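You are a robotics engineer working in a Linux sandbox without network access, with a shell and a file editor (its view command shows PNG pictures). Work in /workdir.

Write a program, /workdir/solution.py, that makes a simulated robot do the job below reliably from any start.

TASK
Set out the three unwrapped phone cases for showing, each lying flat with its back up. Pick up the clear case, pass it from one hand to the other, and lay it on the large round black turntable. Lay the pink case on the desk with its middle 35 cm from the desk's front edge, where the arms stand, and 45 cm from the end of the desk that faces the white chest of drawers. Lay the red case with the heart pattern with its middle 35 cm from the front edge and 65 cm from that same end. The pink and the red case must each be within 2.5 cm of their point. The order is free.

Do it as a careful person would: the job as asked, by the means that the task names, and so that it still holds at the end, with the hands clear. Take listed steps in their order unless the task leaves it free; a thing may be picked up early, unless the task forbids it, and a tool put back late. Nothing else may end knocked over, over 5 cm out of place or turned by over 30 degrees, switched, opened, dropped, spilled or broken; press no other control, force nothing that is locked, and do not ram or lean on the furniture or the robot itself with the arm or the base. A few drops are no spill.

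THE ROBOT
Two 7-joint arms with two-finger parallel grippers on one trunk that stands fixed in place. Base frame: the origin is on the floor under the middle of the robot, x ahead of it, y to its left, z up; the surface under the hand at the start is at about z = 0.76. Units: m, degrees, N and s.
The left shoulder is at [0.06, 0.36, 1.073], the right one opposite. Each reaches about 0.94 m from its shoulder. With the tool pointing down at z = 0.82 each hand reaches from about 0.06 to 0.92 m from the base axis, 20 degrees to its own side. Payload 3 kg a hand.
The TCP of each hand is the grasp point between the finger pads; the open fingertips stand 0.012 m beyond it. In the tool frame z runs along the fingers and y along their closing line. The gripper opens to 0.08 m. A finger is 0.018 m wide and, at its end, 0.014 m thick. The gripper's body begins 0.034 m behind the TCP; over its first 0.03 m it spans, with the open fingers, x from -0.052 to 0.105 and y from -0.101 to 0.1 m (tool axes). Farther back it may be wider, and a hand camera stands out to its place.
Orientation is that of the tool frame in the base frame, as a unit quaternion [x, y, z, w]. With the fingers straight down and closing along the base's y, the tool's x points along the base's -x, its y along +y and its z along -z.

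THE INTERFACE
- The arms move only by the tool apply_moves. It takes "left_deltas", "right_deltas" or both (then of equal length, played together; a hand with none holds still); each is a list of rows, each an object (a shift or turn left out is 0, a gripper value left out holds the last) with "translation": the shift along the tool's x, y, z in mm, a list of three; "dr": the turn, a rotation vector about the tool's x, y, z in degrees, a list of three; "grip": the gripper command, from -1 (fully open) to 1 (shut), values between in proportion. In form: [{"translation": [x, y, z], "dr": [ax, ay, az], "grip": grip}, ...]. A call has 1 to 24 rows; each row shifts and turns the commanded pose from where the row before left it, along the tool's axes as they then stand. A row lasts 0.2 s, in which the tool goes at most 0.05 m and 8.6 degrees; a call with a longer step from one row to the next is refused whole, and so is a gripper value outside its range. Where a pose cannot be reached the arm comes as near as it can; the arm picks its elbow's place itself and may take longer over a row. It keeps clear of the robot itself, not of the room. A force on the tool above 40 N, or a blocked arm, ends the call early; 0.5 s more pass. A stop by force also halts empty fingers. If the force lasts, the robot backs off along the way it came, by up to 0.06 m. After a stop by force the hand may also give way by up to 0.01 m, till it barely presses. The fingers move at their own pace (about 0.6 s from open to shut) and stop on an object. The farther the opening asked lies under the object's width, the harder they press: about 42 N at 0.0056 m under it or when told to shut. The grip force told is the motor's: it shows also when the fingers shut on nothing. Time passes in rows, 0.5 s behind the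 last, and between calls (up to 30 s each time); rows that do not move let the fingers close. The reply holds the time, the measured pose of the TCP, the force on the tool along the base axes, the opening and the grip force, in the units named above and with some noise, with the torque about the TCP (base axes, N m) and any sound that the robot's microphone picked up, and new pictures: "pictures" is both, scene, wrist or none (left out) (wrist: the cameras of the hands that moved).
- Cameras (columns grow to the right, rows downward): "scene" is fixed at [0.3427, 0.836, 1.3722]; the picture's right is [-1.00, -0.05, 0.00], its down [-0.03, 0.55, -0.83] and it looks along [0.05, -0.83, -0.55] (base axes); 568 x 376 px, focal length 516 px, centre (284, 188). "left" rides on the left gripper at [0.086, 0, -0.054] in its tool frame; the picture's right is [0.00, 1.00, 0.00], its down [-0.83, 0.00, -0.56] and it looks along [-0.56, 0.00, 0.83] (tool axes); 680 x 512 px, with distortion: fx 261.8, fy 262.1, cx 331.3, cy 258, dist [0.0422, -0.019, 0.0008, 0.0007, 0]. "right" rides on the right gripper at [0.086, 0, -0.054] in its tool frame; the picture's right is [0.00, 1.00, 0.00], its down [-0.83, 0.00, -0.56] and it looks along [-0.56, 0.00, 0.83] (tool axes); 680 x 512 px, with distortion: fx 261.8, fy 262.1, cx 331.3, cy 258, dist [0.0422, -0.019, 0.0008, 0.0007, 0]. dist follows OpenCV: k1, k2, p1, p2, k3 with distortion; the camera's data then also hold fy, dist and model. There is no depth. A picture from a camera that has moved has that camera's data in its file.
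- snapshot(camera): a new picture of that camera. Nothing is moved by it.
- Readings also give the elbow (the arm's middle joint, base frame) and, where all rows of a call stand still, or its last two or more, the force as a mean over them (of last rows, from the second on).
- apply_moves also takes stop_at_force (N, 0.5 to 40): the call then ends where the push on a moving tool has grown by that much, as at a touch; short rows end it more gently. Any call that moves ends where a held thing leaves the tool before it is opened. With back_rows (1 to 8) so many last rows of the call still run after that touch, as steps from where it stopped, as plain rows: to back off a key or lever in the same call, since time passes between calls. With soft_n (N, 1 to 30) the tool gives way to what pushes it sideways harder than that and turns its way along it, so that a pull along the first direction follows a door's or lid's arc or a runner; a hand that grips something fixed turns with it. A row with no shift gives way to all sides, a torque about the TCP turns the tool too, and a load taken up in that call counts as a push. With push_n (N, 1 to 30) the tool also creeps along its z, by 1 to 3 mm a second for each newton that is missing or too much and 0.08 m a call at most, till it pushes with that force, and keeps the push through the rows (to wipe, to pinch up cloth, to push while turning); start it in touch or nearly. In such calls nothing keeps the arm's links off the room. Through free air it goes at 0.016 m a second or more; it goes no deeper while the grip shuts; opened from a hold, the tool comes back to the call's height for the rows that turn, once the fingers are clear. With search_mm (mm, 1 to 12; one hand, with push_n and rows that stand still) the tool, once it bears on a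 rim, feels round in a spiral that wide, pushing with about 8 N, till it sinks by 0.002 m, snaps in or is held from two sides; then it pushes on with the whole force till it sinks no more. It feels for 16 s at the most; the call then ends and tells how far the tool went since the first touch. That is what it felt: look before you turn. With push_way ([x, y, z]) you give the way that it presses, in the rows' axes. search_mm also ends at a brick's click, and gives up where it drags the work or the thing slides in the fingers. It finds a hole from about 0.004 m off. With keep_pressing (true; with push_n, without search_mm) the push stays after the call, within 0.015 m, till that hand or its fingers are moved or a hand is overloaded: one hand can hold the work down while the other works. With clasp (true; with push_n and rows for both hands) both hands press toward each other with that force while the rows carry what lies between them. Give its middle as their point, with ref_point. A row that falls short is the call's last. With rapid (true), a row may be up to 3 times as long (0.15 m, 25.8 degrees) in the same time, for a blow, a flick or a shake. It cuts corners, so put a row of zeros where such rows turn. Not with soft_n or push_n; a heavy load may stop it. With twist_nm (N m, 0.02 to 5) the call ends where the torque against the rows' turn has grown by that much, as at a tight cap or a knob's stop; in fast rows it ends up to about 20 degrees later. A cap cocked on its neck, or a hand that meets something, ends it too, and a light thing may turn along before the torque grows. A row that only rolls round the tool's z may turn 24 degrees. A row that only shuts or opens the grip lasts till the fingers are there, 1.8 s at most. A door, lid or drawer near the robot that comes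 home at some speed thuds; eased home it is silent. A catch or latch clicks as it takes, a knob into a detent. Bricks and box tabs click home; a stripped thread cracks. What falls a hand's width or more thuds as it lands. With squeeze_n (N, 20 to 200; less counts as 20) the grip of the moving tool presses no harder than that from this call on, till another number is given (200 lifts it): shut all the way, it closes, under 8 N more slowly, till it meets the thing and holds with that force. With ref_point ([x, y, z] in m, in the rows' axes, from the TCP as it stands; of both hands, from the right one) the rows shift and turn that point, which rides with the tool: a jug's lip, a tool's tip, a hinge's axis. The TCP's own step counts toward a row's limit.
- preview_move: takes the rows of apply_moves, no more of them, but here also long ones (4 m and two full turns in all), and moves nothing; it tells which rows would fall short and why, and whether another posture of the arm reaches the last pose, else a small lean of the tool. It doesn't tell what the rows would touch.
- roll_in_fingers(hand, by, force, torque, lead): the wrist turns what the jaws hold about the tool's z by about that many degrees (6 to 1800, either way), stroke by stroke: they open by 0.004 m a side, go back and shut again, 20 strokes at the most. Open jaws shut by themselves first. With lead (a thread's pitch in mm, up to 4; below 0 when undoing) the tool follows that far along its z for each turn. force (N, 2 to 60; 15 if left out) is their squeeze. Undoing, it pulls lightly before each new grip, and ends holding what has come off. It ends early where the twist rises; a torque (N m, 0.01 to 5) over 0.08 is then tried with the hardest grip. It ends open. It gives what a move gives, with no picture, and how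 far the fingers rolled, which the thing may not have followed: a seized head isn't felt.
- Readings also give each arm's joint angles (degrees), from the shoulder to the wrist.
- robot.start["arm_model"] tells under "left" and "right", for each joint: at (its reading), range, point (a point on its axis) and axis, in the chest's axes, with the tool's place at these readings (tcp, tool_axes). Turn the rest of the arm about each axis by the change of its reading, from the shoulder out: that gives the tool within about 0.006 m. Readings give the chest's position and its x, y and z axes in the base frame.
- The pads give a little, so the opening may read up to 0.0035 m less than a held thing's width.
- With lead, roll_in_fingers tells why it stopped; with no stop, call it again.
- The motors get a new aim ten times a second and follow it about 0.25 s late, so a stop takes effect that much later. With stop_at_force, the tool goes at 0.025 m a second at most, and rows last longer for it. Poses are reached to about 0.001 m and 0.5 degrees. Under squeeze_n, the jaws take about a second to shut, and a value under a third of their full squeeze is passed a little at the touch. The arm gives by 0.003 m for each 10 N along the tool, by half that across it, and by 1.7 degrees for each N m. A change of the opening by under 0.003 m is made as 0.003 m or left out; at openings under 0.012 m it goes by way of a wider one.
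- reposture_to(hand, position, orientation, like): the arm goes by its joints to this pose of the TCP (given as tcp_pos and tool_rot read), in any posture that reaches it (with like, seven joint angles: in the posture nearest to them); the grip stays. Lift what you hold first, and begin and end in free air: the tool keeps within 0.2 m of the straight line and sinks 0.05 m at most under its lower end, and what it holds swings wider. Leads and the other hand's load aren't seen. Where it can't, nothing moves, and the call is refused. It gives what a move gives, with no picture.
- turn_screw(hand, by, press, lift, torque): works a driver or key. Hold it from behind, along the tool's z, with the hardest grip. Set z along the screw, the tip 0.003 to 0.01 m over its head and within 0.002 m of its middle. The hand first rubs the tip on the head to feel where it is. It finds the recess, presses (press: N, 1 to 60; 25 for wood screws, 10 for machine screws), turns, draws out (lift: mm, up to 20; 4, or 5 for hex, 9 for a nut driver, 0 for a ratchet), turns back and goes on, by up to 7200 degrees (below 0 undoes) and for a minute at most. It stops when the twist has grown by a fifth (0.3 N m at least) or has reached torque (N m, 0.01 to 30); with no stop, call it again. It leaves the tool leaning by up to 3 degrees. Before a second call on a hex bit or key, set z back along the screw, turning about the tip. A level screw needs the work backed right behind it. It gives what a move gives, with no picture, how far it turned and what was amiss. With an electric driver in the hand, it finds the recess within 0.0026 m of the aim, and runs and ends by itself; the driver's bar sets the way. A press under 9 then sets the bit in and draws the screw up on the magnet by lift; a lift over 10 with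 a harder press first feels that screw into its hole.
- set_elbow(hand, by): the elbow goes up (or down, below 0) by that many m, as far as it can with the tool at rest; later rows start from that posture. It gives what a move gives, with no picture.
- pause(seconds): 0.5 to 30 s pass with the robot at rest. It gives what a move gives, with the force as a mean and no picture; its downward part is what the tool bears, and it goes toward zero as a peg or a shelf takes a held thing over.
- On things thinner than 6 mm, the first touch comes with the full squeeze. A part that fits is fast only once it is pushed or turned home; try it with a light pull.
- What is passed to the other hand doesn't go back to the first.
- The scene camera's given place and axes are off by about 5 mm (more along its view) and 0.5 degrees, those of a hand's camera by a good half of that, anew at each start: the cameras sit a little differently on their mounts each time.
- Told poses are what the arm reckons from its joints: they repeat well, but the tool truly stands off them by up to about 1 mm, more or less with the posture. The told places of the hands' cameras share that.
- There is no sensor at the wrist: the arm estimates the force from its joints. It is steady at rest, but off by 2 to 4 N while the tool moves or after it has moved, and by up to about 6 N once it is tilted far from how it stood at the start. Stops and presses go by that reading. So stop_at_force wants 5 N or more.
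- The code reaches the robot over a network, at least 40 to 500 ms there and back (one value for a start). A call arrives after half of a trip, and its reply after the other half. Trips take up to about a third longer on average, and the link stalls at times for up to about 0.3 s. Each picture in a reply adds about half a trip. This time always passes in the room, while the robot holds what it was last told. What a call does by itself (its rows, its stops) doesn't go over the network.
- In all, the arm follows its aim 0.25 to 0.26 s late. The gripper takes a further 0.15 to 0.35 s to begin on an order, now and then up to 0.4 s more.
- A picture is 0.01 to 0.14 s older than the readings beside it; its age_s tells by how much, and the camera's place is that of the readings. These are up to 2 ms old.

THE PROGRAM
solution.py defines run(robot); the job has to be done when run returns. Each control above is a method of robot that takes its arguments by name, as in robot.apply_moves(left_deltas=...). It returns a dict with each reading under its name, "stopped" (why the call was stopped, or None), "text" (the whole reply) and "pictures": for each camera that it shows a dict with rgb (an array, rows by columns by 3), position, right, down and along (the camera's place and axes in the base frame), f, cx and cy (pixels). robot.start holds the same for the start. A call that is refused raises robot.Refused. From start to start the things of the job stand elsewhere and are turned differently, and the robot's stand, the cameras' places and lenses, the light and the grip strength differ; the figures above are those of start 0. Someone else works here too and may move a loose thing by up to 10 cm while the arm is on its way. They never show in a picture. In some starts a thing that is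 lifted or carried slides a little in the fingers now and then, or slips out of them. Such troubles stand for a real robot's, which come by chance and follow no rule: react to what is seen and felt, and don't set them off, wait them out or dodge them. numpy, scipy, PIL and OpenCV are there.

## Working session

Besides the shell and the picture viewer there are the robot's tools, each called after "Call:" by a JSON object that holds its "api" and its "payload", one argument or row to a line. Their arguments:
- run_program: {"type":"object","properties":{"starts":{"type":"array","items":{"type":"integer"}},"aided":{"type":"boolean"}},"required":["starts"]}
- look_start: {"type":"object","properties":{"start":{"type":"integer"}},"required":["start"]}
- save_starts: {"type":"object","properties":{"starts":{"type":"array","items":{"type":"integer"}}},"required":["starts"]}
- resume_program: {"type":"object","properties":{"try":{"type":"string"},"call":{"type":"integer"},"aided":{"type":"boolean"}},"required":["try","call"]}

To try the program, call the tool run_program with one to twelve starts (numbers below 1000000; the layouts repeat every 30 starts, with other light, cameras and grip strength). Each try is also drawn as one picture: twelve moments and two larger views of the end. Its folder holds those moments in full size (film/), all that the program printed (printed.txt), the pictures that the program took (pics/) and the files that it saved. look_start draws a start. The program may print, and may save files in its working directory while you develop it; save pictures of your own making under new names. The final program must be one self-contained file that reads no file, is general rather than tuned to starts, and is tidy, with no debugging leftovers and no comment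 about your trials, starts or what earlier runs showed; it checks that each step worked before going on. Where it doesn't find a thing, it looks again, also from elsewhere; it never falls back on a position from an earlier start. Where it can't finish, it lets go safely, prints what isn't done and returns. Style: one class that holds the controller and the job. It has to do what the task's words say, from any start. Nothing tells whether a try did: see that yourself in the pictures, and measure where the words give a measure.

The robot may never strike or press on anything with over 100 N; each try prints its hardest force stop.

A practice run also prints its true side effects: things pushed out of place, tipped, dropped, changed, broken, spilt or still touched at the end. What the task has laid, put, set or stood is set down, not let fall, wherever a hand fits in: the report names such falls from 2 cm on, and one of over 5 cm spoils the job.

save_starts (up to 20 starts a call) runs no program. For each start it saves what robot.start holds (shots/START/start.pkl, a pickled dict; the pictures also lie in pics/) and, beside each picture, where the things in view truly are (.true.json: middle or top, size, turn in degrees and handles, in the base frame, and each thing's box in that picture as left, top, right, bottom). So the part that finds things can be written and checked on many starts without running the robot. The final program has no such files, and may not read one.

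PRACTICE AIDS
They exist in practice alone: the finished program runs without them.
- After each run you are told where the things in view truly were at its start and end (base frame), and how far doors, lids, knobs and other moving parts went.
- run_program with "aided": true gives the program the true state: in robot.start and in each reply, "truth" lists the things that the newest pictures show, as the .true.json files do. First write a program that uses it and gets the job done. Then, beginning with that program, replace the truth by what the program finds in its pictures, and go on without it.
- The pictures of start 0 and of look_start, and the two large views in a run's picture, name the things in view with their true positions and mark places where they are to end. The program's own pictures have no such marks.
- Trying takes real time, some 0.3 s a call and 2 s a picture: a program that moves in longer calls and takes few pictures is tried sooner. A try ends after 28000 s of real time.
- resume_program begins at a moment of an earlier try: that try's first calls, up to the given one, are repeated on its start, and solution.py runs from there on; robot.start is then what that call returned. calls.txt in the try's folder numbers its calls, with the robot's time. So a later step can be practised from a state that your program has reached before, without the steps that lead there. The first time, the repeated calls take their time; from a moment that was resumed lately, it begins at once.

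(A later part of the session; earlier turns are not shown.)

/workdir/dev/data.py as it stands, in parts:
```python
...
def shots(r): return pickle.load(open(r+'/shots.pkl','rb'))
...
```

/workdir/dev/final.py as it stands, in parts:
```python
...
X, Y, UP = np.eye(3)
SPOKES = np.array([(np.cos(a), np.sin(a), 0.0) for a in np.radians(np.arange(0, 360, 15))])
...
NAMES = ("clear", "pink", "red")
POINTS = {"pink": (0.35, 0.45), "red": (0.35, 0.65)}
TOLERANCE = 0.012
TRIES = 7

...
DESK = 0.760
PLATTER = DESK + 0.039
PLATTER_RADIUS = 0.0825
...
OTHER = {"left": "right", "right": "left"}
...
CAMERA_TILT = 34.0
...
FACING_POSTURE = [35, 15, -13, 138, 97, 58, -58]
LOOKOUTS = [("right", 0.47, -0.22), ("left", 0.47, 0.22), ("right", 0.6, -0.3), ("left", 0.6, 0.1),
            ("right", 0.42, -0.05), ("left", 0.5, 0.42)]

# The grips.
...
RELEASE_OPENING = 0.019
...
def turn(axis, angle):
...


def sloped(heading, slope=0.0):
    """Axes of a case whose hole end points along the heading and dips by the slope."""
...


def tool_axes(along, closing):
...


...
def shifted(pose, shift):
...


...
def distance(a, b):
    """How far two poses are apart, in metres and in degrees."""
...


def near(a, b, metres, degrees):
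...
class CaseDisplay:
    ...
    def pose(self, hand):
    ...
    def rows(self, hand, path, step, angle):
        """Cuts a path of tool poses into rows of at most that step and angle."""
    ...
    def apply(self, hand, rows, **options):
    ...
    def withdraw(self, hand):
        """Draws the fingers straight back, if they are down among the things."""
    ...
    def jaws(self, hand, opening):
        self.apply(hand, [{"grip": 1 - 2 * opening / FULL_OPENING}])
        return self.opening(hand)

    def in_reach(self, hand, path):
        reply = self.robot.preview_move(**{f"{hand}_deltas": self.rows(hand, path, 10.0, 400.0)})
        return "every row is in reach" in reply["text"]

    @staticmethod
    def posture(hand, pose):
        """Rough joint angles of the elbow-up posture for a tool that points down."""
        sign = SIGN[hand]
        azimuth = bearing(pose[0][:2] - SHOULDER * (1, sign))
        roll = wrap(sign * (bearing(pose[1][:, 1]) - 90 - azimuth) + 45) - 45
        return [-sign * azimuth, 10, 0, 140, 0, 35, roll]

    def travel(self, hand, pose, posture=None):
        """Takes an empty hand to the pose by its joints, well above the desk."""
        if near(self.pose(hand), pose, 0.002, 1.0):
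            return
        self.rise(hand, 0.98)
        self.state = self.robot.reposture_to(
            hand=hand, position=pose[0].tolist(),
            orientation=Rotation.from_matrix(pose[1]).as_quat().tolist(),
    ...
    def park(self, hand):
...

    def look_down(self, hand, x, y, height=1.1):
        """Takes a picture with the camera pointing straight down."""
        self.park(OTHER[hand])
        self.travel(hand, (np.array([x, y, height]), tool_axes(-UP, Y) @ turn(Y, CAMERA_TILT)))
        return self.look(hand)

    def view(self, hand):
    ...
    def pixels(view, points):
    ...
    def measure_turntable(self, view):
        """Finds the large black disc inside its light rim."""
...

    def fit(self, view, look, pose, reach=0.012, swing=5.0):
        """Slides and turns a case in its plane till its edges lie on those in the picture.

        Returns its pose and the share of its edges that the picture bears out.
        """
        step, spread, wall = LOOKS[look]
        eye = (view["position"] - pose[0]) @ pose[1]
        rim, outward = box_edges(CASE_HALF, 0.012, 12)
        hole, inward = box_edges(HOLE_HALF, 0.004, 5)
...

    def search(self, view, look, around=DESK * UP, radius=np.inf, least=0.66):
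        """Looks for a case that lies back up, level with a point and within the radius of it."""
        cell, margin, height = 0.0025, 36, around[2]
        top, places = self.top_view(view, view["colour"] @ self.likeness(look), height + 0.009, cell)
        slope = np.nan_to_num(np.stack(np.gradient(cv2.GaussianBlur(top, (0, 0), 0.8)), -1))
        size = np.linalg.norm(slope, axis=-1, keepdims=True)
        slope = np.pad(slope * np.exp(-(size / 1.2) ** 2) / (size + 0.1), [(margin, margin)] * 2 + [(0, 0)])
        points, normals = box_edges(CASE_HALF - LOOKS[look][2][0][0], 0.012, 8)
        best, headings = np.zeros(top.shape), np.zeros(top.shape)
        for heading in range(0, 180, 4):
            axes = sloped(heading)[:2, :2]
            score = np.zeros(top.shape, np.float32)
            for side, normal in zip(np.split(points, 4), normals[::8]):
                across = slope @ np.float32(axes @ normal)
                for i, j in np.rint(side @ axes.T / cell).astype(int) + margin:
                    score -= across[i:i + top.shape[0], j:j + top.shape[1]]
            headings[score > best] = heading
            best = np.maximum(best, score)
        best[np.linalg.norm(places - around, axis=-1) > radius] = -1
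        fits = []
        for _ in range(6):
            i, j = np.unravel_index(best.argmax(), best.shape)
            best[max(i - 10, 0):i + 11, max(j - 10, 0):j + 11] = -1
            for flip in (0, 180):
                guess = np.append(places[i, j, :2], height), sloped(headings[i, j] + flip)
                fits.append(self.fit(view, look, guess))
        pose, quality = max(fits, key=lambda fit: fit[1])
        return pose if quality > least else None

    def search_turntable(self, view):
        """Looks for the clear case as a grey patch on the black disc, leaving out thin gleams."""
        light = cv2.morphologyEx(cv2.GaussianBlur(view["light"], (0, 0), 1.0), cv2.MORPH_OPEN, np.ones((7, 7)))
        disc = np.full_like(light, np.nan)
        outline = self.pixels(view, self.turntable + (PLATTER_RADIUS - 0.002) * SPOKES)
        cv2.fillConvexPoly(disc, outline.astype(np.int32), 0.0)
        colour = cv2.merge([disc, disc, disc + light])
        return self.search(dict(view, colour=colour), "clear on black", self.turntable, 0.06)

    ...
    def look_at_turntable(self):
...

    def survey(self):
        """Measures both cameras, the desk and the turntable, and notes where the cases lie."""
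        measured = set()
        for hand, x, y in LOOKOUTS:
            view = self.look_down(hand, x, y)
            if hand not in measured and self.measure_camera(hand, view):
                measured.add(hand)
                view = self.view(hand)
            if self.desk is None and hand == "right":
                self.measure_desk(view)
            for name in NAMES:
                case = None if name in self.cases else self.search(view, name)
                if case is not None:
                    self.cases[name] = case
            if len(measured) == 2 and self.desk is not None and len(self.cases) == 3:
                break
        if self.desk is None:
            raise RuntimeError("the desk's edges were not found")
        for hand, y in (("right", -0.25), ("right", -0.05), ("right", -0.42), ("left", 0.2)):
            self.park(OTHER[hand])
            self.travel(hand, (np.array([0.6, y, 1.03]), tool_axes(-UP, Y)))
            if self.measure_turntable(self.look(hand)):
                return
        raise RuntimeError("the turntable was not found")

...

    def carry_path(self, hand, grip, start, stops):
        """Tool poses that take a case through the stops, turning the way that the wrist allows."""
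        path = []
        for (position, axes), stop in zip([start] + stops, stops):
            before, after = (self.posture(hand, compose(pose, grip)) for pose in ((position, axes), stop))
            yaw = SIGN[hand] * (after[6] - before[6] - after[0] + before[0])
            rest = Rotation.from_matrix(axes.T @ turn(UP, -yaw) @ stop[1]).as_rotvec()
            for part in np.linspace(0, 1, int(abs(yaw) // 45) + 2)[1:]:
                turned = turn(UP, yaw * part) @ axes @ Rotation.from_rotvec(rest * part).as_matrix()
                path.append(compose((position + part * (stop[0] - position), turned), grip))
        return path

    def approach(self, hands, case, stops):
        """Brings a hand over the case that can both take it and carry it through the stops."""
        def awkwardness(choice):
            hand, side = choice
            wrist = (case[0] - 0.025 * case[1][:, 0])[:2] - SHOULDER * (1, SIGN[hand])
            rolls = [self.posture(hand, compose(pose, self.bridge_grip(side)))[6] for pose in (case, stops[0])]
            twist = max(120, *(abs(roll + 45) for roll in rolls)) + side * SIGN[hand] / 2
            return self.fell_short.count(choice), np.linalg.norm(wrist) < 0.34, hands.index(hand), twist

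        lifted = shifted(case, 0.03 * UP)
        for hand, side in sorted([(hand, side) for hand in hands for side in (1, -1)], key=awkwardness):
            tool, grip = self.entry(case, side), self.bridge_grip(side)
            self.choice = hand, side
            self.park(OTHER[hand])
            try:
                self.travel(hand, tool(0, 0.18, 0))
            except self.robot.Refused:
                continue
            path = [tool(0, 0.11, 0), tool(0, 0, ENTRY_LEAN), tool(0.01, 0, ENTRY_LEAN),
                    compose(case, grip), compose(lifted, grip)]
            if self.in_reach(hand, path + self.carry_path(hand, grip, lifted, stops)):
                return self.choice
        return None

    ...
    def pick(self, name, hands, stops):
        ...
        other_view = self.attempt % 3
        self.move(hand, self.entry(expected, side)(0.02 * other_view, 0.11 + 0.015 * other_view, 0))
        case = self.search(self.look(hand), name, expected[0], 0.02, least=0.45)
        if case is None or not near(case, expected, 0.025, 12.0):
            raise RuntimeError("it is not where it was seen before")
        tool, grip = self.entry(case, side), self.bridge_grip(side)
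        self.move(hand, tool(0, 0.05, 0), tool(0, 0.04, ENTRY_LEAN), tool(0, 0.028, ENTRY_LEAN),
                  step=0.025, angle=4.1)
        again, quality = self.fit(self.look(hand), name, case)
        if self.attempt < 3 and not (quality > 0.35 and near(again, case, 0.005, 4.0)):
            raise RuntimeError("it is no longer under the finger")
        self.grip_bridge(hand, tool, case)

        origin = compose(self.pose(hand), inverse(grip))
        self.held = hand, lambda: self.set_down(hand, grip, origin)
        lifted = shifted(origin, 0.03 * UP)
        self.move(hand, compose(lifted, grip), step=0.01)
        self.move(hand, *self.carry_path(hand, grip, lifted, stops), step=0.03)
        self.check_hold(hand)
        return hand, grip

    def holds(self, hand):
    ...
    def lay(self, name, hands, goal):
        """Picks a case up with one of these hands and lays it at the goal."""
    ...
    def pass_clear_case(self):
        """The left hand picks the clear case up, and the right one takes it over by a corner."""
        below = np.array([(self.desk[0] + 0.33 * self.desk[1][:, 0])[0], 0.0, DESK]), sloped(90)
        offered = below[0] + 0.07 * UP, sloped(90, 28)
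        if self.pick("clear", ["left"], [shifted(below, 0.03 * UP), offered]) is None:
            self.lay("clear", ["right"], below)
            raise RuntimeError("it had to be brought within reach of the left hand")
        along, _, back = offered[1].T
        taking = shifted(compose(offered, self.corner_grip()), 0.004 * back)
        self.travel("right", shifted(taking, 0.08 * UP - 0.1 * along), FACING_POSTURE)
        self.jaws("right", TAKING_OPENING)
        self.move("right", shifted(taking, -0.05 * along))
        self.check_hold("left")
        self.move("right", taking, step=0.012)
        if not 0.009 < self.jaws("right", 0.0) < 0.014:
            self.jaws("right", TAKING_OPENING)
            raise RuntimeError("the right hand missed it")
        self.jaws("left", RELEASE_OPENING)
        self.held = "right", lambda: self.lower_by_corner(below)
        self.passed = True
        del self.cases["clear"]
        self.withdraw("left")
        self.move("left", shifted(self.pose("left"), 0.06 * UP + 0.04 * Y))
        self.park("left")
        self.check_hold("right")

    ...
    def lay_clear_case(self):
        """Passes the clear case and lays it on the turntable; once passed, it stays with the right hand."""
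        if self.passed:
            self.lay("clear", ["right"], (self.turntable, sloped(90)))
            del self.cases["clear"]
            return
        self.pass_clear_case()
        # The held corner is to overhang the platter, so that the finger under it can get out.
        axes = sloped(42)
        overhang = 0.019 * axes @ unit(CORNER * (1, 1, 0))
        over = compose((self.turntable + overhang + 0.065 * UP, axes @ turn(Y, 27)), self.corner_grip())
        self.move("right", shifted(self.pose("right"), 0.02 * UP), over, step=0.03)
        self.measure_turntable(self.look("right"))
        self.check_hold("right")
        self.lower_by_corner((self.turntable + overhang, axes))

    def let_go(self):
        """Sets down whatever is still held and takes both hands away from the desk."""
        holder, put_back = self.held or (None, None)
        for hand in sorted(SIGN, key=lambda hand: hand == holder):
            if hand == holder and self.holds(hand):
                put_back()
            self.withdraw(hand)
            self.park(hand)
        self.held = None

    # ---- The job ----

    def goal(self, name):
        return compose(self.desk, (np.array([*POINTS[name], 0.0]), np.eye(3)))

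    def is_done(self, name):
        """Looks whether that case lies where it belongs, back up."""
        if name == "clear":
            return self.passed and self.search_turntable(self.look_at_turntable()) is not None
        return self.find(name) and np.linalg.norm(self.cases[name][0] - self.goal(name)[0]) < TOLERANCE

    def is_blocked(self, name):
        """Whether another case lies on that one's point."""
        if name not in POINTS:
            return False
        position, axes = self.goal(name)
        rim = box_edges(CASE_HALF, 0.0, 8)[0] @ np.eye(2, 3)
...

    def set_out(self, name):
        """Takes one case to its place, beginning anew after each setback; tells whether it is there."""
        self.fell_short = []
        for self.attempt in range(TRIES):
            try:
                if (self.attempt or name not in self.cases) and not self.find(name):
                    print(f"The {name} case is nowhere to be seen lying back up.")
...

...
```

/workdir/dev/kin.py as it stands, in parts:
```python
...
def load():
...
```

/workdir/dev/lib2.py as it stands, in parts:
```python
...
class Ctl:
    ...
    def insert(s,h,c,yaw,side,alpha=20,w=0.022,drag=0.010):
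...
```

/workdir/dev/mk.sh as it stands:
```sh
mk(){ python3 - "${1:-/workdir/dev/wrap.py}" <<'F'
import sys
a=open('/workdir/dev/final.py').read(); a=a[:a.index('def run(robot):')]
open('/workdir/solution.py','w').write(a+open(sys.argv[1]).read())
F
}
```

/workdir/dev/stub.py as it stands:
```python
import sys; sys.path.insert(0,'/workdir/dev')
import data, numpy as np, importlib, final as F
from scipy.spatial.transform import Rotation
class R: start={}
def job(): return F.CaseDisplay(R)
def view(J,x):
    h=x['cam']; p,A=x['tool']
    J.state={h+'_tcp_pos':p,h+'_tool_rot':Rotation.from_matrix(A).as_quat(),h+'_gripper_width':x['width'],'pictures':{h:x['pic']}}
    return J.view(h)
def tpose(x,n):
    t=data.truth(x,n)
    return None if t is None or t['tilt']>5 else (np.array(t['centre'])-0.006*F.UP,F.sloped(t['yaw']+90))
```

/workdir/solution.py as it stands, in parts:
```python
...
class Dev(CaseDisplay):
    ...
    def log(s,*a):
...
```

```bash
cd /workdir/dev; cp final.py final_a.py; python3 - <<'E'
s=open('final.py').read()
def rep(a,b):
    global s
    assert s.count(a)==1,(s.count(a),a)
    s=s.replace(a,b)
rep('''TOLERANCE = 0.012
''','''TOLERANCE = {"clear": 0.03, "pink": 0.012, "red": 0.012}
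''')
rep('''LOOKOUTS = [("right", 0.47, -0.22), ("left", 0.47, 0.22), ("right", 0.6, -0.3), ("left", 0.6, 0.1),
            ("right", 0.42, -0.05), ("left", 0.5, 0.42)]
''','''LOOKOUTS = [("right", (0.47, -0.22, 1.1)), ("left", (0.47, 0.22, 1.1)), ("right", (0.6, -0.3, 1.1)),
            ("left", (0.6, 0.1, 1.1)), ("right", (0.42, -0.05, 1.1)), ("left", (0.5, 0.42, 1.1))]
''')
rep('''    def look_down(self, hand, x, y, height=1.1):
        """Takes a picture with the camera pointing straight down."""
        self.park(OTHER[hand])
        self.travel(hand, (np.array([x, y, height]), tool_axes(-UP, Y) @ turn(Y, CAMERA_TILT)))
        return self.look(hand)
''','''    def look_from(self, hand, position, ahead=False):
        """Takes a picture with the camera pointing straight down, or ahead and down."""
        self.park(OTHER[hand])
        self.travel(hand, (np.array(position), tool_axes(-UP, Y) @ turn(Y, 0 if ahead else CAMERA_TILT)))
        return self.look(hand)
''')
rep('''    def fit(self, view, look, pose, reach=0.012, swing=5.0):''','''    def appearance(self, view, name, place):
        """The picture to search and the look to search for, for a case that lies at that place.

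        On the turntable the clear case is a grey patch on the black disc; thin gleams are left out.
        """
        if place[2] < (DESK + PLATTER) / 2:
            return view, name
        light = cv2.GaussianBlur(view["light"], (0, 0), 1.0)
        light = cv2.morphologyEx(light, cv2.MORPH_OPEN, np.ones((7, 7)))
        disc = np.full_like(light, np.nan)
        outline = self.pixels(view, self.turntable + (PLATTER_RADIUS - 0.002) * SPOKES)
        cv2.fillConvexPoly(disc, outline.astype(np.int32), 0.0)
        return dict(view, colour=cv2.merge([disc, disc, disc + light])), "clear on black"

    def fit(self, view, look, pose, reach=0.012, swing=5.0):''')
rep('''    def search(self, view, look, around=DESK * UP, radius=np.inf, least=0.66):
        """Looks for a case that lies back up, level with a point and within the radius of it."""
''','''    def search(self, view, name, around=DESK * UP, radius=np.inf, least=0.66):
        """Looks for a case that lies back up, level with a point and within the radius of it."""
        view, look = self.appearance(view, name, around)
''')
rep('''        for _ in range(6):
            i, j = np.unravel_index''','''        while len(fits) < 12 and best.max() >= 0:
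            i, j = np.unravel_index''')
rep('''        pose, quality = max(fits, key=lambda fit: fit[1])
''','''        pose, quality = max(fits, key=lambda fit: fit[1], default=(None, 0.0))
''')
a=s.index('    def search_turntable'); b=s.index('    def survey')
s=s[:a]+'''    def sightings(self, name):
        """What one look after another shows of a case, beginning where it is likeliest to lie."""
        lookouts = list(LOOKOUTS)
        if name in self.cases:
            x, y, _ = self.cases.pop(name)[0]
            lookouts.insert(0, ("left" if y > 0 else "right", (np.clip(x + 0.06, 0.45, 0.62), y, 1.03)))
        if name == "clear" and self.passed:
            for offset in ((-0.07, 0.0, 0.17), (-0.09, 0.07, 0.19)):
                view = self.look_from("right", self.turntable + offset, ahead=True)
                self.measure_turntable(view)
                yield self.search(view, name, self.turntable, 0.07)
        for lookout in lookouts:
            yield self.search(self.look_from(*lookout), name)

    def find(self, name):
        for case in self.sightings(name):
            if case is not None:
                self.cases[name] = case
                return True
        return False

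'''+s[b:]
rep('''        for hand, x, y in LOOKOUTS:
            view = self.look_down(hand, x, y)
''','''        for hand, position in LOOKOUTS:
            view = self.look_from(hand, position)
''')
rep('''            self.park(OTHER[hand])
            self.travel(hand, (np.array([0.6, y, 1.03]), tool_axes(-UP, Y)))
            if self.measure_turntable(self.look(hand)):
''','''            if self.measure_turntable(self.look_from(hand, (0.6, y, 1.03), ahead=True)):
''')
rep('''    def carry_path(self, hand, grip, start, stops):
        """Tool poses that take a case through the stops, turning the way that the wrist allows."""
''','''    @staticmethod
    def lifted(case, stop):
        """The case just above where it lies, and no lower than its next stop."""
        return shifted(case, max(0.03, stop[0][2] - case[0][2]) * UP)

    def carry_path(self, hand, grip, start, stops):
        """Tool poses that take a case through the stops, turning the way that the wrist allows."""
''')
rep('''        lifted = shifted(case, 0.03 * UP)
        for hand, side''','''        lifted = self.lifted(case, stops[0])
        for hand, side''')
rep('''        again, quality = self.fit(self.look(hand), name, case)
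''','''        again, quality = self.fit(*self.appearance(self.look(hand), name, case[0]), case)
''')
rep('''        lifted = shifted(origin, 0.03 * UP)
''','''        lifted = self.lifted(origin, stops[0])
''')
rep('''        del self.cases["clear"]
        self.withdraw("left")''','''        self.cases["clear"] = below
        self.withdraw("left")''')
rep('''            self.lay("clear", ["right"], (self.turntable, sloped(90)))
            del self.cases["clear"]
            return
''','''            self.lay("clear", ["right"], self.goal("clear"))
            return
''')
rep('''            if hand == holder and self.holds(hand):
                put_back()
''','''            if hand == holder and self.holds(hand):
                try:
                    put_back()
                except (RuntimeError, self.robot.Refused):
                    self.jaws(hand, RELEASE_OPENING)
''')
rep('''    def goal(self, name):
        return compose''','''    def goal(self, name):
        if name == "clear":
            return self.turntable, sloped(90)
        return compose''')
rep('''        if name == "clear":
            return self.passed and self.search_turntable(self.look_at_turntable()) is not None
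        return self.find(name) and np.linalg.norm(self.cases[name][0] - self.goal(name)[0]) < TOLERANCE
''','''        return self.find(name) and distance(self.cases[name], self.goal(name))[0] < TOLERANCE[name]
''')
rep('''        if name not in POINTS:
            return False
        position, axes = self.goal(name)''','''        position, axes = self.goal(name)''')
rep('''"""Whether another case lies on that one's point."""''','''"""Whether another case lies where that one belongs."""''')
rep('''        for self.attempt in range(TRIES):
            try:
                if (self.attempt or name not in self.cases) and not self.find(name):''','''        for attempt in range(TRIES):
            self.attempt = attempt
            try:
                if (attempt or name not in self.cases) and not self.find(name):''')
open('final.py','w').write(s)
E
awk 'length>110{print FILENAME": "FNR": "length}' final.py
cat > fault.py <<'E'

Base=Dev
class Dev(Base):
    fired=False
    def slip(s,h):
        s.fired=True; s.log('INJECT slip',h,np.round(s.pose(h)[0],3)); s.jaws(h,0.035 if h=='right' else 0.019)
        if h=='right':
            p,a=s.pose(h); s.apply(h,s.rows(h,[(p-0.03*a[:,2],a)],0.04,8)); s.jaws(h,0.0)
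        else: s.apply(h,s.rows(h,[shifted(s.pose(h),0.03*UP)],0.04,8)); s.jaws(h,0.0118)
        raise RuntimeError('injected slip')
    def move(s,h,*path,**k):
        caller=sys._getframe(1).f_code.co_name
        if not s.fired:
            if caller=='lay_clear_case' and FAULT.startswith('A'):
                f=float(FAULT[1:]); rows=s.rows(h,list(path),0.03,8.0); n=int(len(rows)*f)
                if n: s.apply(h,rows[:n])
                s.slip(h)
            if caller=='lay_clear_case' and FAULT=='D':
                s.fired=True; raise RuntimeError('injected setback')
            if caller=='pass_clear_case' and h=='right' and k.get('step')==0.012:
                if FAULT=='B': s.slip('left')
                if FAULT=='C': s.fired=True; return
        super().move(h,*path,**k)
    def approach(s,hands,*a):
        if FAULT=='E' and not s.fired: s.fired=True; return None
        return super().approach(hands,*a)
    def run(s):
        global NAMES
        if ONLY: 
            s.survey(); print(s.set_out('clear')); s.let_go()
        else: super().run()
E
cat >> mk.sh <<'E'
mkf(){ mk; printf "FAULT='$1'\nONLY=${2:-True}\n" >> /workdir/solution.py; cat /workdir/dev/fault.py >> /workdir/solution.py; }
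E
. ./mk.sh; mkf A1.0; python3 -c "import ast;ast.parse(open('/workdir/solution.py').read())"
```

```text
final.py: 314: 111
final.py: 550: 111
```

Call:
{"api": "run_program", "payload": {
  "starts": [140,141],
  "aided": true
}}

```text
start 140: the program ran to its end; ended at 158 s after 99 calls; force stops 0; side effects: none; picture: runs/025_start140/film.png
truly, at the start (base frame, m): clear argyle phone case middle [0.321, -0.086, 0.766], turned -113.0 degrees; turntable top [0.81, -0.245, 0.799], turned -90.0 degrees; pink argyle phone case middle [0.374, -0.24, 0.766], turned -90.0 degrees; right side of the desk top [0.64, -0.1, 0.76], turned -90.0 degrees; red heart phone case middle [0.342, 0.1, 0.766], turned -90.0 degrees; desk middle [0.621, 0.4, 0.38], turned -90.0 degrees; microfibre cloth middle [0.594, -0.302, 0.761], its own corners [[0.518, -0.236, 0.761], [0.529, -0.374, 0.761], [0.666, -0.367, 0.761], [0.655, -0.23, 0.761]], 100% lying open; spray pump middle [0.575, -0.485, 0.891], slid to -0.0 (shut 0.0, open 0.006); screen cleaner spray middle [0.575, -0.485, 0.819], turned -90.0 degrees; red flower phone case middle [0.766, 0.258, 0.767], turned -84.0 degrees; red flower case bag middle [0.763, 0.257, 0.767]; volume up key middle [0.513, 0.309, 0.764], slid to -0.0 (shut 0.0, open 0.001); volume down key middle [0.501, 0.309, 0.764], slid to -0.0 (shut 0.0, open 0.001); printer 7 key middle [0.716, -0.408, 0.813], slid to -0.0 (shut 0.0, open 0.002); turntable power key middle [0.732, -0.245, 0.776], slid to -0.0 (shut 0.0, open 0.002); phone middle [0.47, 0.35, 0.765], turned -90.0 degrees
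truly, at the end (base frame, m): clear argyle phone case middle [0.822, -0.243, 0.805], turned -48.0 degrees; turntable top [0.81, -0.245, 0.799], turned -90.0 degrees; pink argyle phone case middle [0.374, -0.24, 0.766], turned -90.0 degrees; right side of the desk top [0.64, -0.1, 0.76], turned -90.0 degrees; red heart phone case middle [0.342, 0.1, 0.766], turned -90.0 degrees; desk middle [0.621, 0.4, 0.38], turned -90.0 degrees; spray pump middle [0.575, -0.485, 0.891], slid to -0.0 (shut 0.0, open 0.006); screen cleaner spray middle [0.575, -0.485, 0.819], turned -90.0 degrees; phone middle [0.47, 0.35, 0.765], turned -90.0 degrees; printer 7 key middle [0.716, -0.408, 0.813], slid to -0.0 (shut 0.0, open 0.002); printer 8 key middle [0.716, -0.436, 0.813], slid to -0.0 (shut 0.0, open 0.002); printer 9 key middle [0.716, -0.464, 0.813], slid to -0.0 (shut 0.0, open 0.002); printer print key middle [0.716, -0.492, 0.813], slid to -0.0 (shut 0.0, open 0.002); printer 4 key middle [0.741, -0.408, 0.813], slid to -0.0 (shut 0.0, open 0.002); printer 5 key middle [0.741, -0.436, 0.813], slid to -0.0 (shut 0.0, open 0.002); microfibre cloth middle [0.594, -0.302, 0.761], its own corners [[0.518, -0.236, 0.761], [0.529, -0.374, 0.761], [0.666, -0.367, 0.761], [0.655, -0.23, 0.761]], 100% lying open
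truly, parts that move: spray pump slides from 0 (shut) to 6 (open) mm: -0 at the start, -0 to -0 on the way, -0 at the end; volume up key slides from 0 (shut) to 1 (open) mm: -0 at the start, -0 to -0 on the way, -0 at the end; volume down key slides from 0 (shut) to 1 (open) mm: -0 at the start, -0 to -0 on the way, -0 at the end; printer 7 key slides from 0 (shut) to 2 (open) mm: -0 at the start, -0 to -0 on the way, -0 at the end; turntable power key slides from 0 (shut) to 2 (open) mm: -0 at the start, -0 to -0 on the way, -0 at the end; printer 8 key slides from 0 (shut) to 2 (open) mm: -0 at the start, -0 to -0 on the way, -0 at the end; printer 4 key slides from 0 (shut) to 2 (open) mm: -0 at the start, -0 to -0 on the way, -0 at the end; printer 9 key slides from 0 (shut) to 2 (open) mm: -0 at the start, -0 to -0 on the way, -0 at the end
The clear case: it is no longer under the finger.
The clear case: it is no longer under the finger.
The clear case: it is no longer under the finger.
The clear case: injected slip.
The clear case: it is out of reach.
The clear case: it is out of reach.
The clear case: it is out of reach.
False

start 141: the program ran to its end; ended at 146 s after 98 calls; force stops 0; side effects: none; picture: runs/025_start141/film.png
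truly, at the start (base frame, m): clear argyle phone case middle [0.409, -0.009, 0.766], turned -95.0 degrees; turntable top [0.81, -0.195, 0.799], turned -90.0 degrees; pink argyle phone case middle [0.35, -0.147, 0.766], turned -90.0 degrees; right side of the desk top [0.64, -0.05, 0.76], turned -90.0 degrees; red heart phone case middle [0.413, 0.103, 0.766], turned -90.0 degrees; desk middle [0.621, 0.45, 0.38], turned -90.0 degrees; spray pump middle [0.575, -0.435, 0.891], slid to -0.0 (shut 0.0, open 0.006); microfibre cloth middle [0.594, -0.252, 0.761], its own corners [[0.518, -0.186, 0.761], [0.529, -0.324, 0.761], [0.666, -0.317, 0.761], [0.655, -0.18, 0.761]], 100% lying open; screen cleaner spray middle [0.575, -0.435, 0.819], turned -90.0 degrees; printer 7 key middle [0.716, -0.358, 0.813], slid to -0.0 (shut 0.0, open 0.002); printer 8 key middle [0.716, -0.386, 0.813], slid to -0.0 (shut 0.0, open 0.002); printer 4 key middle [0.741, -0.358, 0.813], slid to -0.0 (shut 0.0, open 0.002); printer 9 key middle [0.716, -0.414, 0.813], slid to -0.0 (shut 0.0, open 0.002); printer 5 key middle [0.741, -0.386, 0.813], slid to -0.0 (shut 0.0, open 0.002); turntable power key middle [0.732, -0.195, 0.776], slid to -0.0 (shut 0.0, open 0.002); printer 1 key middle [0.766, -0.358, 0.813], slid to -0.0 (shut 0.0, open 0.002)
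truly, at the end (base frame, m): clear argyle phone case middle [0.786, -0.208, 0.805], turned -44.0 degrees; turntable top [0.81, -0.195, 0.799], turned -90.0 degrees; pink argyle phone case middle [0.35, -0.147, 0.766], turned -90.0 degrees; right side of the desk top [0.64, -0.05, 0.76], turned -90.0 degrees; red heart phone case middle [0.413, 0.103, 0.766], turned -90.0 degrees; desk middle [0.621, 0.45, 0.38], turned -90.0 degrees; spray pump middle [0.575, -0.435, 0.891], slid to -0.0 (shut 0.0, open 0.006); screen cleaner spray middle [0.575, -0.435, 0.819], turned -90.0 degrees; printer 9 key middle [0.716, -0.414, 0.813], slid to -0.0 (shut 0.0, open 0.002); printer print key middle [0.716, -0.442, 0.813], slid to -0.0 (shut 0.0, open 0.002); printer 8 key middle [0.716, -0.386, 0.813], slid to -0.0 (shut 0.0, open 0.002); printer 7 key middle [0.716, -0.358, 0.813], slid to -0.0 (shut 0.0, open 0.002); printer 6 key middle [0.741, -0.414, 0.813], slid to -0.0 (shut 0.0, open 0.002); printer 0 key middle [0.741, -0.442, 0.813], slid to -0.0 (shut 0.0, open 0.002); printer 5 key middle [0.741, -0.386, 0.813], slid to -0.0 (shut 0.0, open 0.002); printer 4 key middle [0.741, -0.358, 0.813], slid to -0.0 (shut 0.0, open 0.002)
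truly, parts that move: spray pump slides from 0 (shut) to 6 (open) mm: -0 at the start, -0 to -0 on the way, -0 at the end; printer 7 key slides from 0 (shut) to 2 (open) mm: -0 at the start, -0 to -0 on the way, -0 at the end; printer 8 key slides from 0 (shut) to 2 (open) mm: -0 at the start, -0 to -0 on the way, -0 at the end; printer 4 key slides from 0 (shut) to 2 (open) mm: -0 at the start, -0 to -0 on the way, -0 at the end; printer 9 key slides from 0 (shut) to 2 (open) mm: -0 at the start, -0 to -0 on the way, -0 at the end; printer 5 key slides from 0 (shut) to 2 (open) mm: -0 at the start, -0 to -0 on the way, -0 at the end; turntable power key slides from 0 (shut) to 2 (open) mm: -0 at the start, -0 to -0 on the way, -0 at the end; printer 1 key slides from 0 (shut) to 2 (open) mm: -0 at the start, -0 to -0 on the way, -0 at the end
The clear case: it is no longer under the finger.
The clear case: it is no longer under the finger.
The clear case: it is no longer under the finger.
The clear case: injected slip.
The clear case: it is out of reach.
The clear case: it is out of reach.
The clear case: it is out of reach.
False
```

```bash
cd /workdir; cut -c1-170 runs/025_start140/log.txt; grep -E "near|pick" runs/025_start141/log.txt | cut -c1-150
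```

```text
[6] look 0 look_from None right None
[6]  search clear [0.42 0.97] (array([ 0.3192, -0.0877,  0.76  ]), np.float64(-22.8))
[6]  search pink [0.4 1. ] (array([ 0.373 , -0.2415,  0.76  ]), np.float64(0.2))
[6]  search red [0.73 1.  ] (array([0.3409, 0.098 , 0.76  ]), np.float64(-0.9))
[12] look 1 look_from None left None
[17] look 2 look_from None right None
[17]  tt True [ 0.8087 -0.246   0.799 ] [0.81, -0.245, 0.799]
[22] approach ('left', -1) [54, 13, 2, 118, -1, 48, -56]
[24]  jaws left 0.022 0.0223 0.1 z 0.9636
[25] look 3 pick clear left ([0.321, -0.086, 0.766], -23.0, 0)
[25]  search clear [0.36 0.95] (array([ 0.3215, -0.0862,  0.76  ]), np.float64(-23.3))
[29] look 4 pick clear left ([0.321, -0.086, 0.766], -23.0, 0)
[29]  near 0.23 [0.0007 0.2693]
[29] let_go RuntimeError('it is no longer under the finger')
[39] look 5 look_from clear right ([0.321, -0.086, 0.766], -23.0, 0)
[39]  search clear [0.37 0.98] (array([ 0.3201, -0.0863,  0.76  ]), np.float64(-22.8))
[44] approach ('left', -1) [54, 13, 2, 118, -1, 49, -57]
[45]  jaws left 0.022 0.0223 0.1 z 0.9637
[47] look 6 pick clear left ([0.321, -0.086, 0.766], -23.0, 0)
[47]  search clear [0.38 0.97] (array([ 0.3212, -0.0865,  0.76  ]), np.float64(-23.1))
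[51] look 7 pick clear left ([0.321, -0.086, 0.766], -23.0, 0)
[51]  near 0.23 [0.001  0.2053]
[51] let_go RuntimeError('it is no longer under the finger')
[61] look 8 look_from clear right ([0.321, -0.086, 0.766], -23.0, 0)
[61]  search clear [0.37 0.98] (array([ 0.3199, -0.086 ,  0.76  ]), np.float64(-23.1))
[66] approach ('left', -1) [54, 13, 2, 118, -1, 49, -57]
[67]  jaws left 0.022 0.0223 0.2 z 0.9641
[69] look 9 pick clear left ([0.321, -0.086, 0.766], -23.0, 0)
[69]  search clear [0.36 0.99] (array([ 0.3211, -0.0864,  0.76  ]), np.float64(-23.1))
[73] look 10 pick clear left ([0.321, -0.086, 0.766], -23.0, 0)
[73]  near 0.27 [0.0007 0.216 ]
[73] let_go RuntimeError('it is no longer under the finger')
[84] look 11 look_from clear right ([0.321, -0.086, 0.766], -23.0, 0)
[84]  search clear [0.38 0.97] (array([ 0.3198, -0.0867,  0.76  ]), np.float64(-22.6))
[89] approach ('left', -1) [53, 13, 3, 118, -1, 49, -56]
[90]  jaws left 0.022 0.0223 0.0 z 0.9636
[92] look 12 pick clear left ([0.321, -0.086, 0.766], -23.0, 0)
[92]  search clear [0.36 0.96] (array([ 0.3217, -0.0859,  0.76  ]), np.float64(-22.6))
[95] look 13 pick clear left ([0.321, -0.086, 0.766], -23.0, 0)
[95]  near 0.21 [0.0004 0.248 ]
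[98]  stop left [ 0.3838 -0.1181  0.7884] [1.9, 1.9, 1.1] stopped in row 8 (left hand): the force on the tool changed by as much as was asked; the c | grip_bridge
[104]  jaws left 0.0118 0.0136 19.0 z 0.7749
[110]  hold left 0.0136 18.7
[114]  jaws right 0.056 0.056 0.1 z 1.0002
[115]  hold left 0.0136 19.1
[118]  jaws right 0.0 0.011 39.4 z 0.8722
[120]  jaws left 0.019 0.0183 0.0 z 0.8107
[125]  hold right 0.0107 39.2
[128] INJECT slip right [ 0.718 -0.268  0.902]
[130]  jaws right 0.035 0.0348 0.1 z 0.9023
[132]  jaws right 0.0 0.0 30.5 z 0.916
[132] let_go RuntimeError('injected slip')
[139] look 14 look_from clear right ([0.822, -0.243, 0.805], 42.0, 0)
[139]  tt True [ 0.8095 -0.2461  0.799 ] [0.81, -0.245, 0.799]
[139]  search clear [0.3  0.83] (array([ 0.8211, -0.2449,  0.799 ]), np.float64(43.6))
[140] approach None None
[140] let_go RuntimeError('it is out of reach')
[147] look 15 look_from clear right ([0.822, -0.243, 0.805], 42.0, 0)
[147]  tt True [ 0.8094 -0.2458  0.799 ] [0.81, -0.245, 0.799]
[147]  search clear [0.38 0.85] (array([ 0.8209, -0.2455,  0.799 ]), np.float64(43.4))
[149] approach None None
[149] let_go RuntimeError('it is out of reach')
[154] look 16 look_from clear right ([0.822, -0.243, 0.805], 42.0, 0)
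[154]  tt True [ 0.8091 -0.2459  0.799 ] [0.81, -0.245, 0.799]
[154]  search clear [0.3  0.84] (array([ 0.8208, -0.2448,  0.799 ]), np.float64(43.8))
[155] approach None None
[155] let_go RuntimeError('it is out of reach')
[158] let_go None
[22] look 3 pick clear left ([0.409, -0.009, 0.766], -5.0, 0)
[25] look 4 pick clear left ([0.495, -0.03, 0.766], -5.0, 0)
[25]  near 0.1 [0.0217 0.6267]
[41] look 6 pick clear left ([0.495, -0.03, 0.766], -5.0, 0)
[44] look 7 pick clear left ([0.495, -0.03, 0.766], -5.0, 0)
[44]  near 0.26 [0.0005 0.248 ]
[62] look 9 pick clear left ([0.495, -0.03, 0.766], -5.0, 0)
[66] look 10 pick clear left ([0.495, -0.03, 0.766], -5.0, 0)
[66]  near 0.23 [0.0007 0.0853]
[83] look 12 pick clear left ([0.495, -0.03, 0.766], -5.0, 0)
[87] look 13 pick clear left ([0.495, -0.03, 0.766], -5.0, 0)
[87]  near 0.26 [6.00e-04 7.52e-01]
```

```bash
cd /workdir; cat dev/v6.py | head -30; python3 - <<'E'
import pickle,cv2,numpy as np
ims=[]
for r,i in (('025_start140',4),('025_start141',7)):
    s=pickle.load(open(f'runs/{r}/shots.pkl','rb'))[i]; ims.append(s['pic']['rgb'][...,::-1])
cv2.imwrite('dev/o.png',np.hstack(ims))
E
grep -h " near " runs/02[0345]_*/log.txt | awk '{print $3,$4,$5,$6}' | sort -n | head -32 | tr '\n' ';'
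```

```text
from stub import *
import cv2,sys
from PIL import Image
rows=[]
for spec in sys.argv[1:]:
    r,i=spec.split(':'); x=data.shots('/workdir/runs/'+r)[int(i)]; J=job(); J.mount[x['cam']]=x['mount']; v=view(J,x)
    n=x['tag'].split()[-1]; n=n if n in F.LOOKS else 'clear'
    T=v['colour']@J.likeness(n); c=np.nan_to_num(np.clip(100+(T-np.nanmedian(T))*(50 if n=='clear' else 120),0,255)).astype(np.uint8)
    rows.append(np.hstack([x['pic']['rgb'],np.dstack([c]*3)]))
I=np.vstack(rows); I=cv2.resize(I,None,fx=0.8,fy=0.8,interpolation=cv2.INTER_AREA)
Image.fromarray(I).save('o.png')
0.08 [0.0139 3. ];0.1 [0.0165 1.752 ];0.1 [0.0217 0.6267] ;0.11 [0.0155 1.2933] ;0.11 [0.0185 1.7227] ;0.15 [0.0137 0.0693] ;0.21 [0.0004 0.248 ];0.21 [0.0167 5.9227] ;0.23 [0.0007 0.0853] ;0.23 [0.0007 0.2693] ;0.23 [0.001 0.2053] ;0.26 [0.0005 0.248 ];0.26 [6.00e-04 7.52e-01] ;0.27 [0.0007 0.216 ];0.46 [4.000e-04 1.752e+00] ;0.59 [0.0011 0.0853] ;0.63 [0.0005 0.4667] ;0.63 [0.0006 0.1147] ;0.63 [0.0021 0.144 ];0.65 [0.0009 0.3307] ;0.7 [0.0008 0.248 ];0.71 [0.0005 0.1787] ;0.72 [0.0005 0.024 ];0.74 [0.0011 0.3387] ;0.75 [0.0011 0.152 ];0.78 [0.0006 0.024 ];0.8 [0.0007 0.1147] ;0.8 [0.0017 0.0267] ;0.81 [0.0005 0.0853] ;0.81 [0.001 0.0853] ;0.83 [0.0005 0.2 ];0.83 [2.000e-04 2.853e-01] ;
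```

View /workdir/dev/o.png

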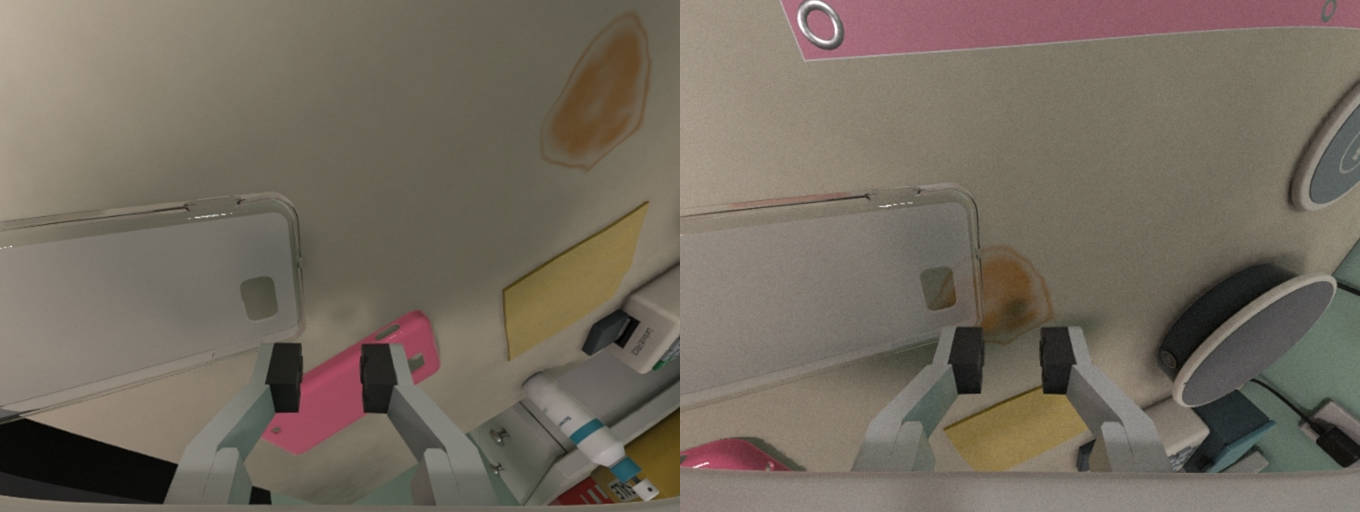

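```bash
cd /workdir/dev; python3 - <<'E'
s=open('final.py').read()
def rep(a,b):
    global s
    assert s.count(a)==1,(s.count(a),a)
    s=s.replace(a,b)
rep('quality > 0.35 and near(again, case, 0.005, 4.0)','quality > 0.12 and near(again, case, 0.004, 3.0)')
rep('"clear": 0.03,','"clear": 0.04,')
rep('return self.turntable, sloped(90)','return self.turntable, sloped(180)')
rep('''            self.lay("clear", ["right"], self.goal("clear"))
            return
''','''            if not self.is_placed("clear"):
                self.lay("clear", ["right"], self.goal("clear"))
            return
''')
rep('''    def is_done(self, name):
        """Looks whether that case lies where it belongs, back up."""
        return self.find(name) and distance(self.cases[name], self.goal(name))[0] < TOLERANCE[name]
''','''    def is_placed(self, name):
        return distance(self.cases[name], self.goal(name))[0] < TOLERANCE[name]

    def is_done(self, name):
        """Looks whether that case lies where it belongs, back up."""
        return self.find(name) and self.is_placed(name)
''')
open('final.py','w').write(s)
E
. ./mk.sh; mkf A0.0
```

```text
(no output)
```

Call:
{"api": "run_program", "payload": {
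  "starts": [140,135],
  "aided": true
}}

```text
start 140: the program ran to its end; ended at 123 s after 72 calls; force stops 0; side effects: none; picture: runs/026_start140/film.png
truly, at the start (base frame, m): clear argyle phone case middle [0.321, -0.086, 0.766], turned -113.0 degrees; turntable top [0.81, -0.245, 0.799], turned -90.0 degrees; pink argyle phone case middle [0.374, -0.24, 0.766], turned -90.0 degrees; right side of the desk top [0.64, -0.1, 0.76], turned -90.0 degrees; red heart phone case middle [0.342, 0.1, 0.766], turned -90.0 degrees; desk middle [0.621, 0.4, 0.38], turned -90.0 degrees; microfibre cloth middle [0.594, -0.302, 0.761], its own corners [[0.518, -0.236, 0.761], [0.529, -0.374, 0.761], [0.666, -0.367, 0.761], [0.655, -0.23, 0.761]], 100% lying open; spray pump middle [0.575, -0.485, 0.891], slid to -0.0 (shut 0.0, open 0.006); screen cleaner spray middle [0.575, -0.485, 0.819], turned -90.0 degrees; red flower phone case middle [0.766, 0.258, 0.767], turned -84.0 degrees; red flower case bag middle [0.763, 0.257, 0.767]; volume up key middle [0.513, 0.309, 0.764], slid to -0.0 (shut 0.0, open 0.001); volume down key middle [0.501, 0.309, 0.764], slid to -0.0 (shut 0.0, open 0.001); printer 7 key middle [0.716, -0.408, 0.813], slid to -0.0 (shut 0.0, open 0.002); turntable power key middle [0.732, -0.245, 0.776], slid to -0.0 (shut 0.0, open 0.002); phone middle [0.47, 0.35, 0.765], turned -90.0 degrees
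truly, at the end (base frame, m): clear argyle phone case middle [0.578, 0.016, 0.766], turned -10.0 degrees; turntable top [0.81, -0.245, 0.799], turned -90.0 degrees; pink argyle phone case middle [0.374, -0.24, 0.766], turned -90.0 degrees; right side of the desk top [0.64, -0.1, 0.76], turned -90.0 degrees; red heart phone case middle [0.342, 0.1, 0.766], turned -90.0 degrees; desk middle [0.621, 0.4, 0.38], turned -90.0 degrees; spray pump middle [0.575, -0.485, 0.891], slid to -0.0 (shut 0.0, open 0.006); screen cleaner spray middle [0.575, -0.485, 0.819], turned -90.0 degrees; phone middle [0.47, 0.35, 0.765], turned -90.0 degrees; printer 7 key middle [0.716, -0.408, 0.813], slid to -0.0 (shut 0.0, open 0.002); printer 8 key middle [0.716, -0.436, 0.813], slid to -0.0 (shut 0.0, open 0.002); printer 9 key middle [0.716, -0.464, 0.813], slid to -0.0 (shut 0.0, open 0.002); printer print key middle [0.716, -0.492, 0.813], slid to -0.0 (shut 0.0, open 0.002); printer 4 key middle [0.741, -0.408, 0.813], slid to -0.0 (shut 0.0, open 0.002); printer 5 key middle [0.741, -0.436, 0.813], slid to -0.0 (shut 0.0, open 0.002); microfibre cloth middle [0.594, -0.302, 0.761], its own corners [[0.518, -0.236, 0.761], [0.529, -0.374, 0.761], [0.666, -0.367, 0.761], [0.655, -0.23, 0.761]], 100% lying open
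truly, parts that move: spray pump slides from 0 (shut) to 6 (open) mm: -0 at the start, -0 to -0 on the way, -0 at the end; volume up key slides from 0 (shut) to 1 (open) mm: -0 at the start, -0 to -0 on the way, -0 at the end; volume down key slides from 0 (shut) to 1 (open) mm: -0 at the start, -0 to -0 on the way, -0 at the end; printer 7 key slides from 0 (shut) to 2 (open) mm: -0 at the start, -0 to -0 on the way, -0 at the end; turntable power key slides from 0 (shut) to 2 (open) mm: -0 at the start, -0 to -0 on the way, -0 at the end; printer 8 key slides from 0 (shut) to 2 (open) mm: -0 at the start, -0 to -0 on the way, -0 at the end; printer 4 key slides from 0 (shut) to 2 (open) mm: -0 at the start, -0 to -0 on the way, -0 at the end; printer 9 key slides from 0 (shut) to 2 (open) mm: -0 at the start, -0 to -0 on the way, -0 at the end
The clear case: injected slip.
The clear case is nowhere to be seen lying back up.
False

start 135: the program ran to its end; ended at 117 s after 70 calls; force stops 0; side effects: none; picture: runs/026_start135/film.png
truly, at the start (base frame, m): clear argyle phone case middle [0.339, 0.059, 0.766], turned -117.0 degrees; turntable top [0.81, -0.145, 0.799], turned -90.0 degrees; pink argyle phone case middle [0.339, -0.07, 0.766], turned -90.0 degrees; right side of the desk top [0.64, 0.0, 0.76], turned -90.0 degrees; red heart phone case middle [0.401, 0.196, 0.766], turned -90.0 degrees; desk middle [0.621, 0.5, 0.38], turned -90.0 degrees; spray pump middle [0.575, -0.385, 0.891], slid to -0.0 (shut 0.0, open 0.006); microfibre cloth middle [0.594, -0.202, 0.761], its own corners [[0.518, -0.136, 0.761], [0.529, -0.274, 0.761], [0.666, -0.267, 0.761], [0.655, -0.13, 0.761]], 100% lying open; turntable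 power key middle [0.732, -0.145, 0.776], slid to -0.0 (shut 0.0, open 0.002); printer 7 key middle [0.716, -0.308, 0.813], slid to -0.0 (shut 0.0, open 0.002); screen cleaner spray middle [0.575, -0.385, 0.819], turned -90.0 degrees; printer 4 key middle [0.741, -0.308, 0.813], slid to -0.0 (shut 0.0, open 0.002); printer 8 key middle [0.716, -0.336, 0.813], slid to -0.0 (shut 0.0, open 0.002); printer 5 key middle [0.741, -0.336, 0.813], slid to -0.0 (shut 0.0, open 0.002); printer 1 key middle [0.766, -0.308, 0.813], slid to -0.0 (shut 0.0, open 0.002); red flower phone case middle [0.766, 0.358, 0.767], turned -84.0 degrees
truly, at the end (base frame, m): clear argyle phone case middle [0.814, -0.146, 0.805], turned 90.0 degrees; turntable top [0.81, -0.145, 0.799], turned -90.0 degrees; pink argyle phone case middle [0.339, -0.07, 0.766], turned -90.0 degrees; right side of the desk top [0.64, 0.0, 0.76], turned -90.0 degrees; red heart phone case middle [0.401, 0.196, 0.766], turned -90.0 degrees; desk middle [0.621, 0.5, 0.38], turned -90.0 degrees; spray pump middle [0.575, -0.385, 0.891], slid to -0.0 (shut 0.0, open 0.006); screen cleaner spray middle [0.575, -0.385, 0.819], turned -90.0 degrees; printer print key middle [0.716, -0.392, 0.813], slid to -0.0 (shut 0.0, open 0.002); printer 9 key middle [0.716, -0.364, 0.813], slid to -0.0 (shut 0.0, open 0.002); printer 8 key middle [0.716, -0.336, 0.813], slid to -0.0 (shut 0.0, open 0.002); printer 0 key middle [0.741, -0.392, 0.813], slid to -0.0 (shut 0.0, open 0.002); printer 7 key middle [0.716, -0.308, 0.813], slid to -0.0 (shut 0.0, open 0.002); printer 6 key middle [0.741, -0.364, 0.813], slid to -0.0 (shut 0.0, open 0.002); printer 5 key middle [0.741, -0.336, 0.813], slid to -0.0 (shut 0.0, open 0.002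); phone middle [0.5, 0.6, 0.765], turned -90.0 degrees
truly, parts that move: spray pump slides from 0 (shut) to 6 (open) mm: -0 at the start, -0 to -0 on the way, -0 at the end; turntable power key slides from 0 (shut) to 2 (open) mm: -0 at the start, -0 to -0 on the way, -0 at the end; printer 7 key slides from 0 (shut) to 2 (open) mm: -0 at the start, -0 to -0 on the way, -0 at the end; printer 4 key slides from 0 (shut) to 2 (open) mm: -0 at the start, -0 to -0 on the way, -0 at the end; printer 8 key slides from 0 (shut) to 2 (open) mm: -0 at the start, -0 to -0 on the way, -0 at the end; printer 5 key slides from 0 (shut) to 2 (open) mm: -0 at the start, -0 to -0 on the way, -0 at the end; printer 1 key slides from 0 (shut) to 2 (open) mm: -0 at the start, -0 to -0 on the way, -0 at the end; volume down key slides from 0 (shut) to 1 (open) mm: -0 at the start, -0 to -0 on the way, -0 at the end
The clear case: injected slip.
True
```

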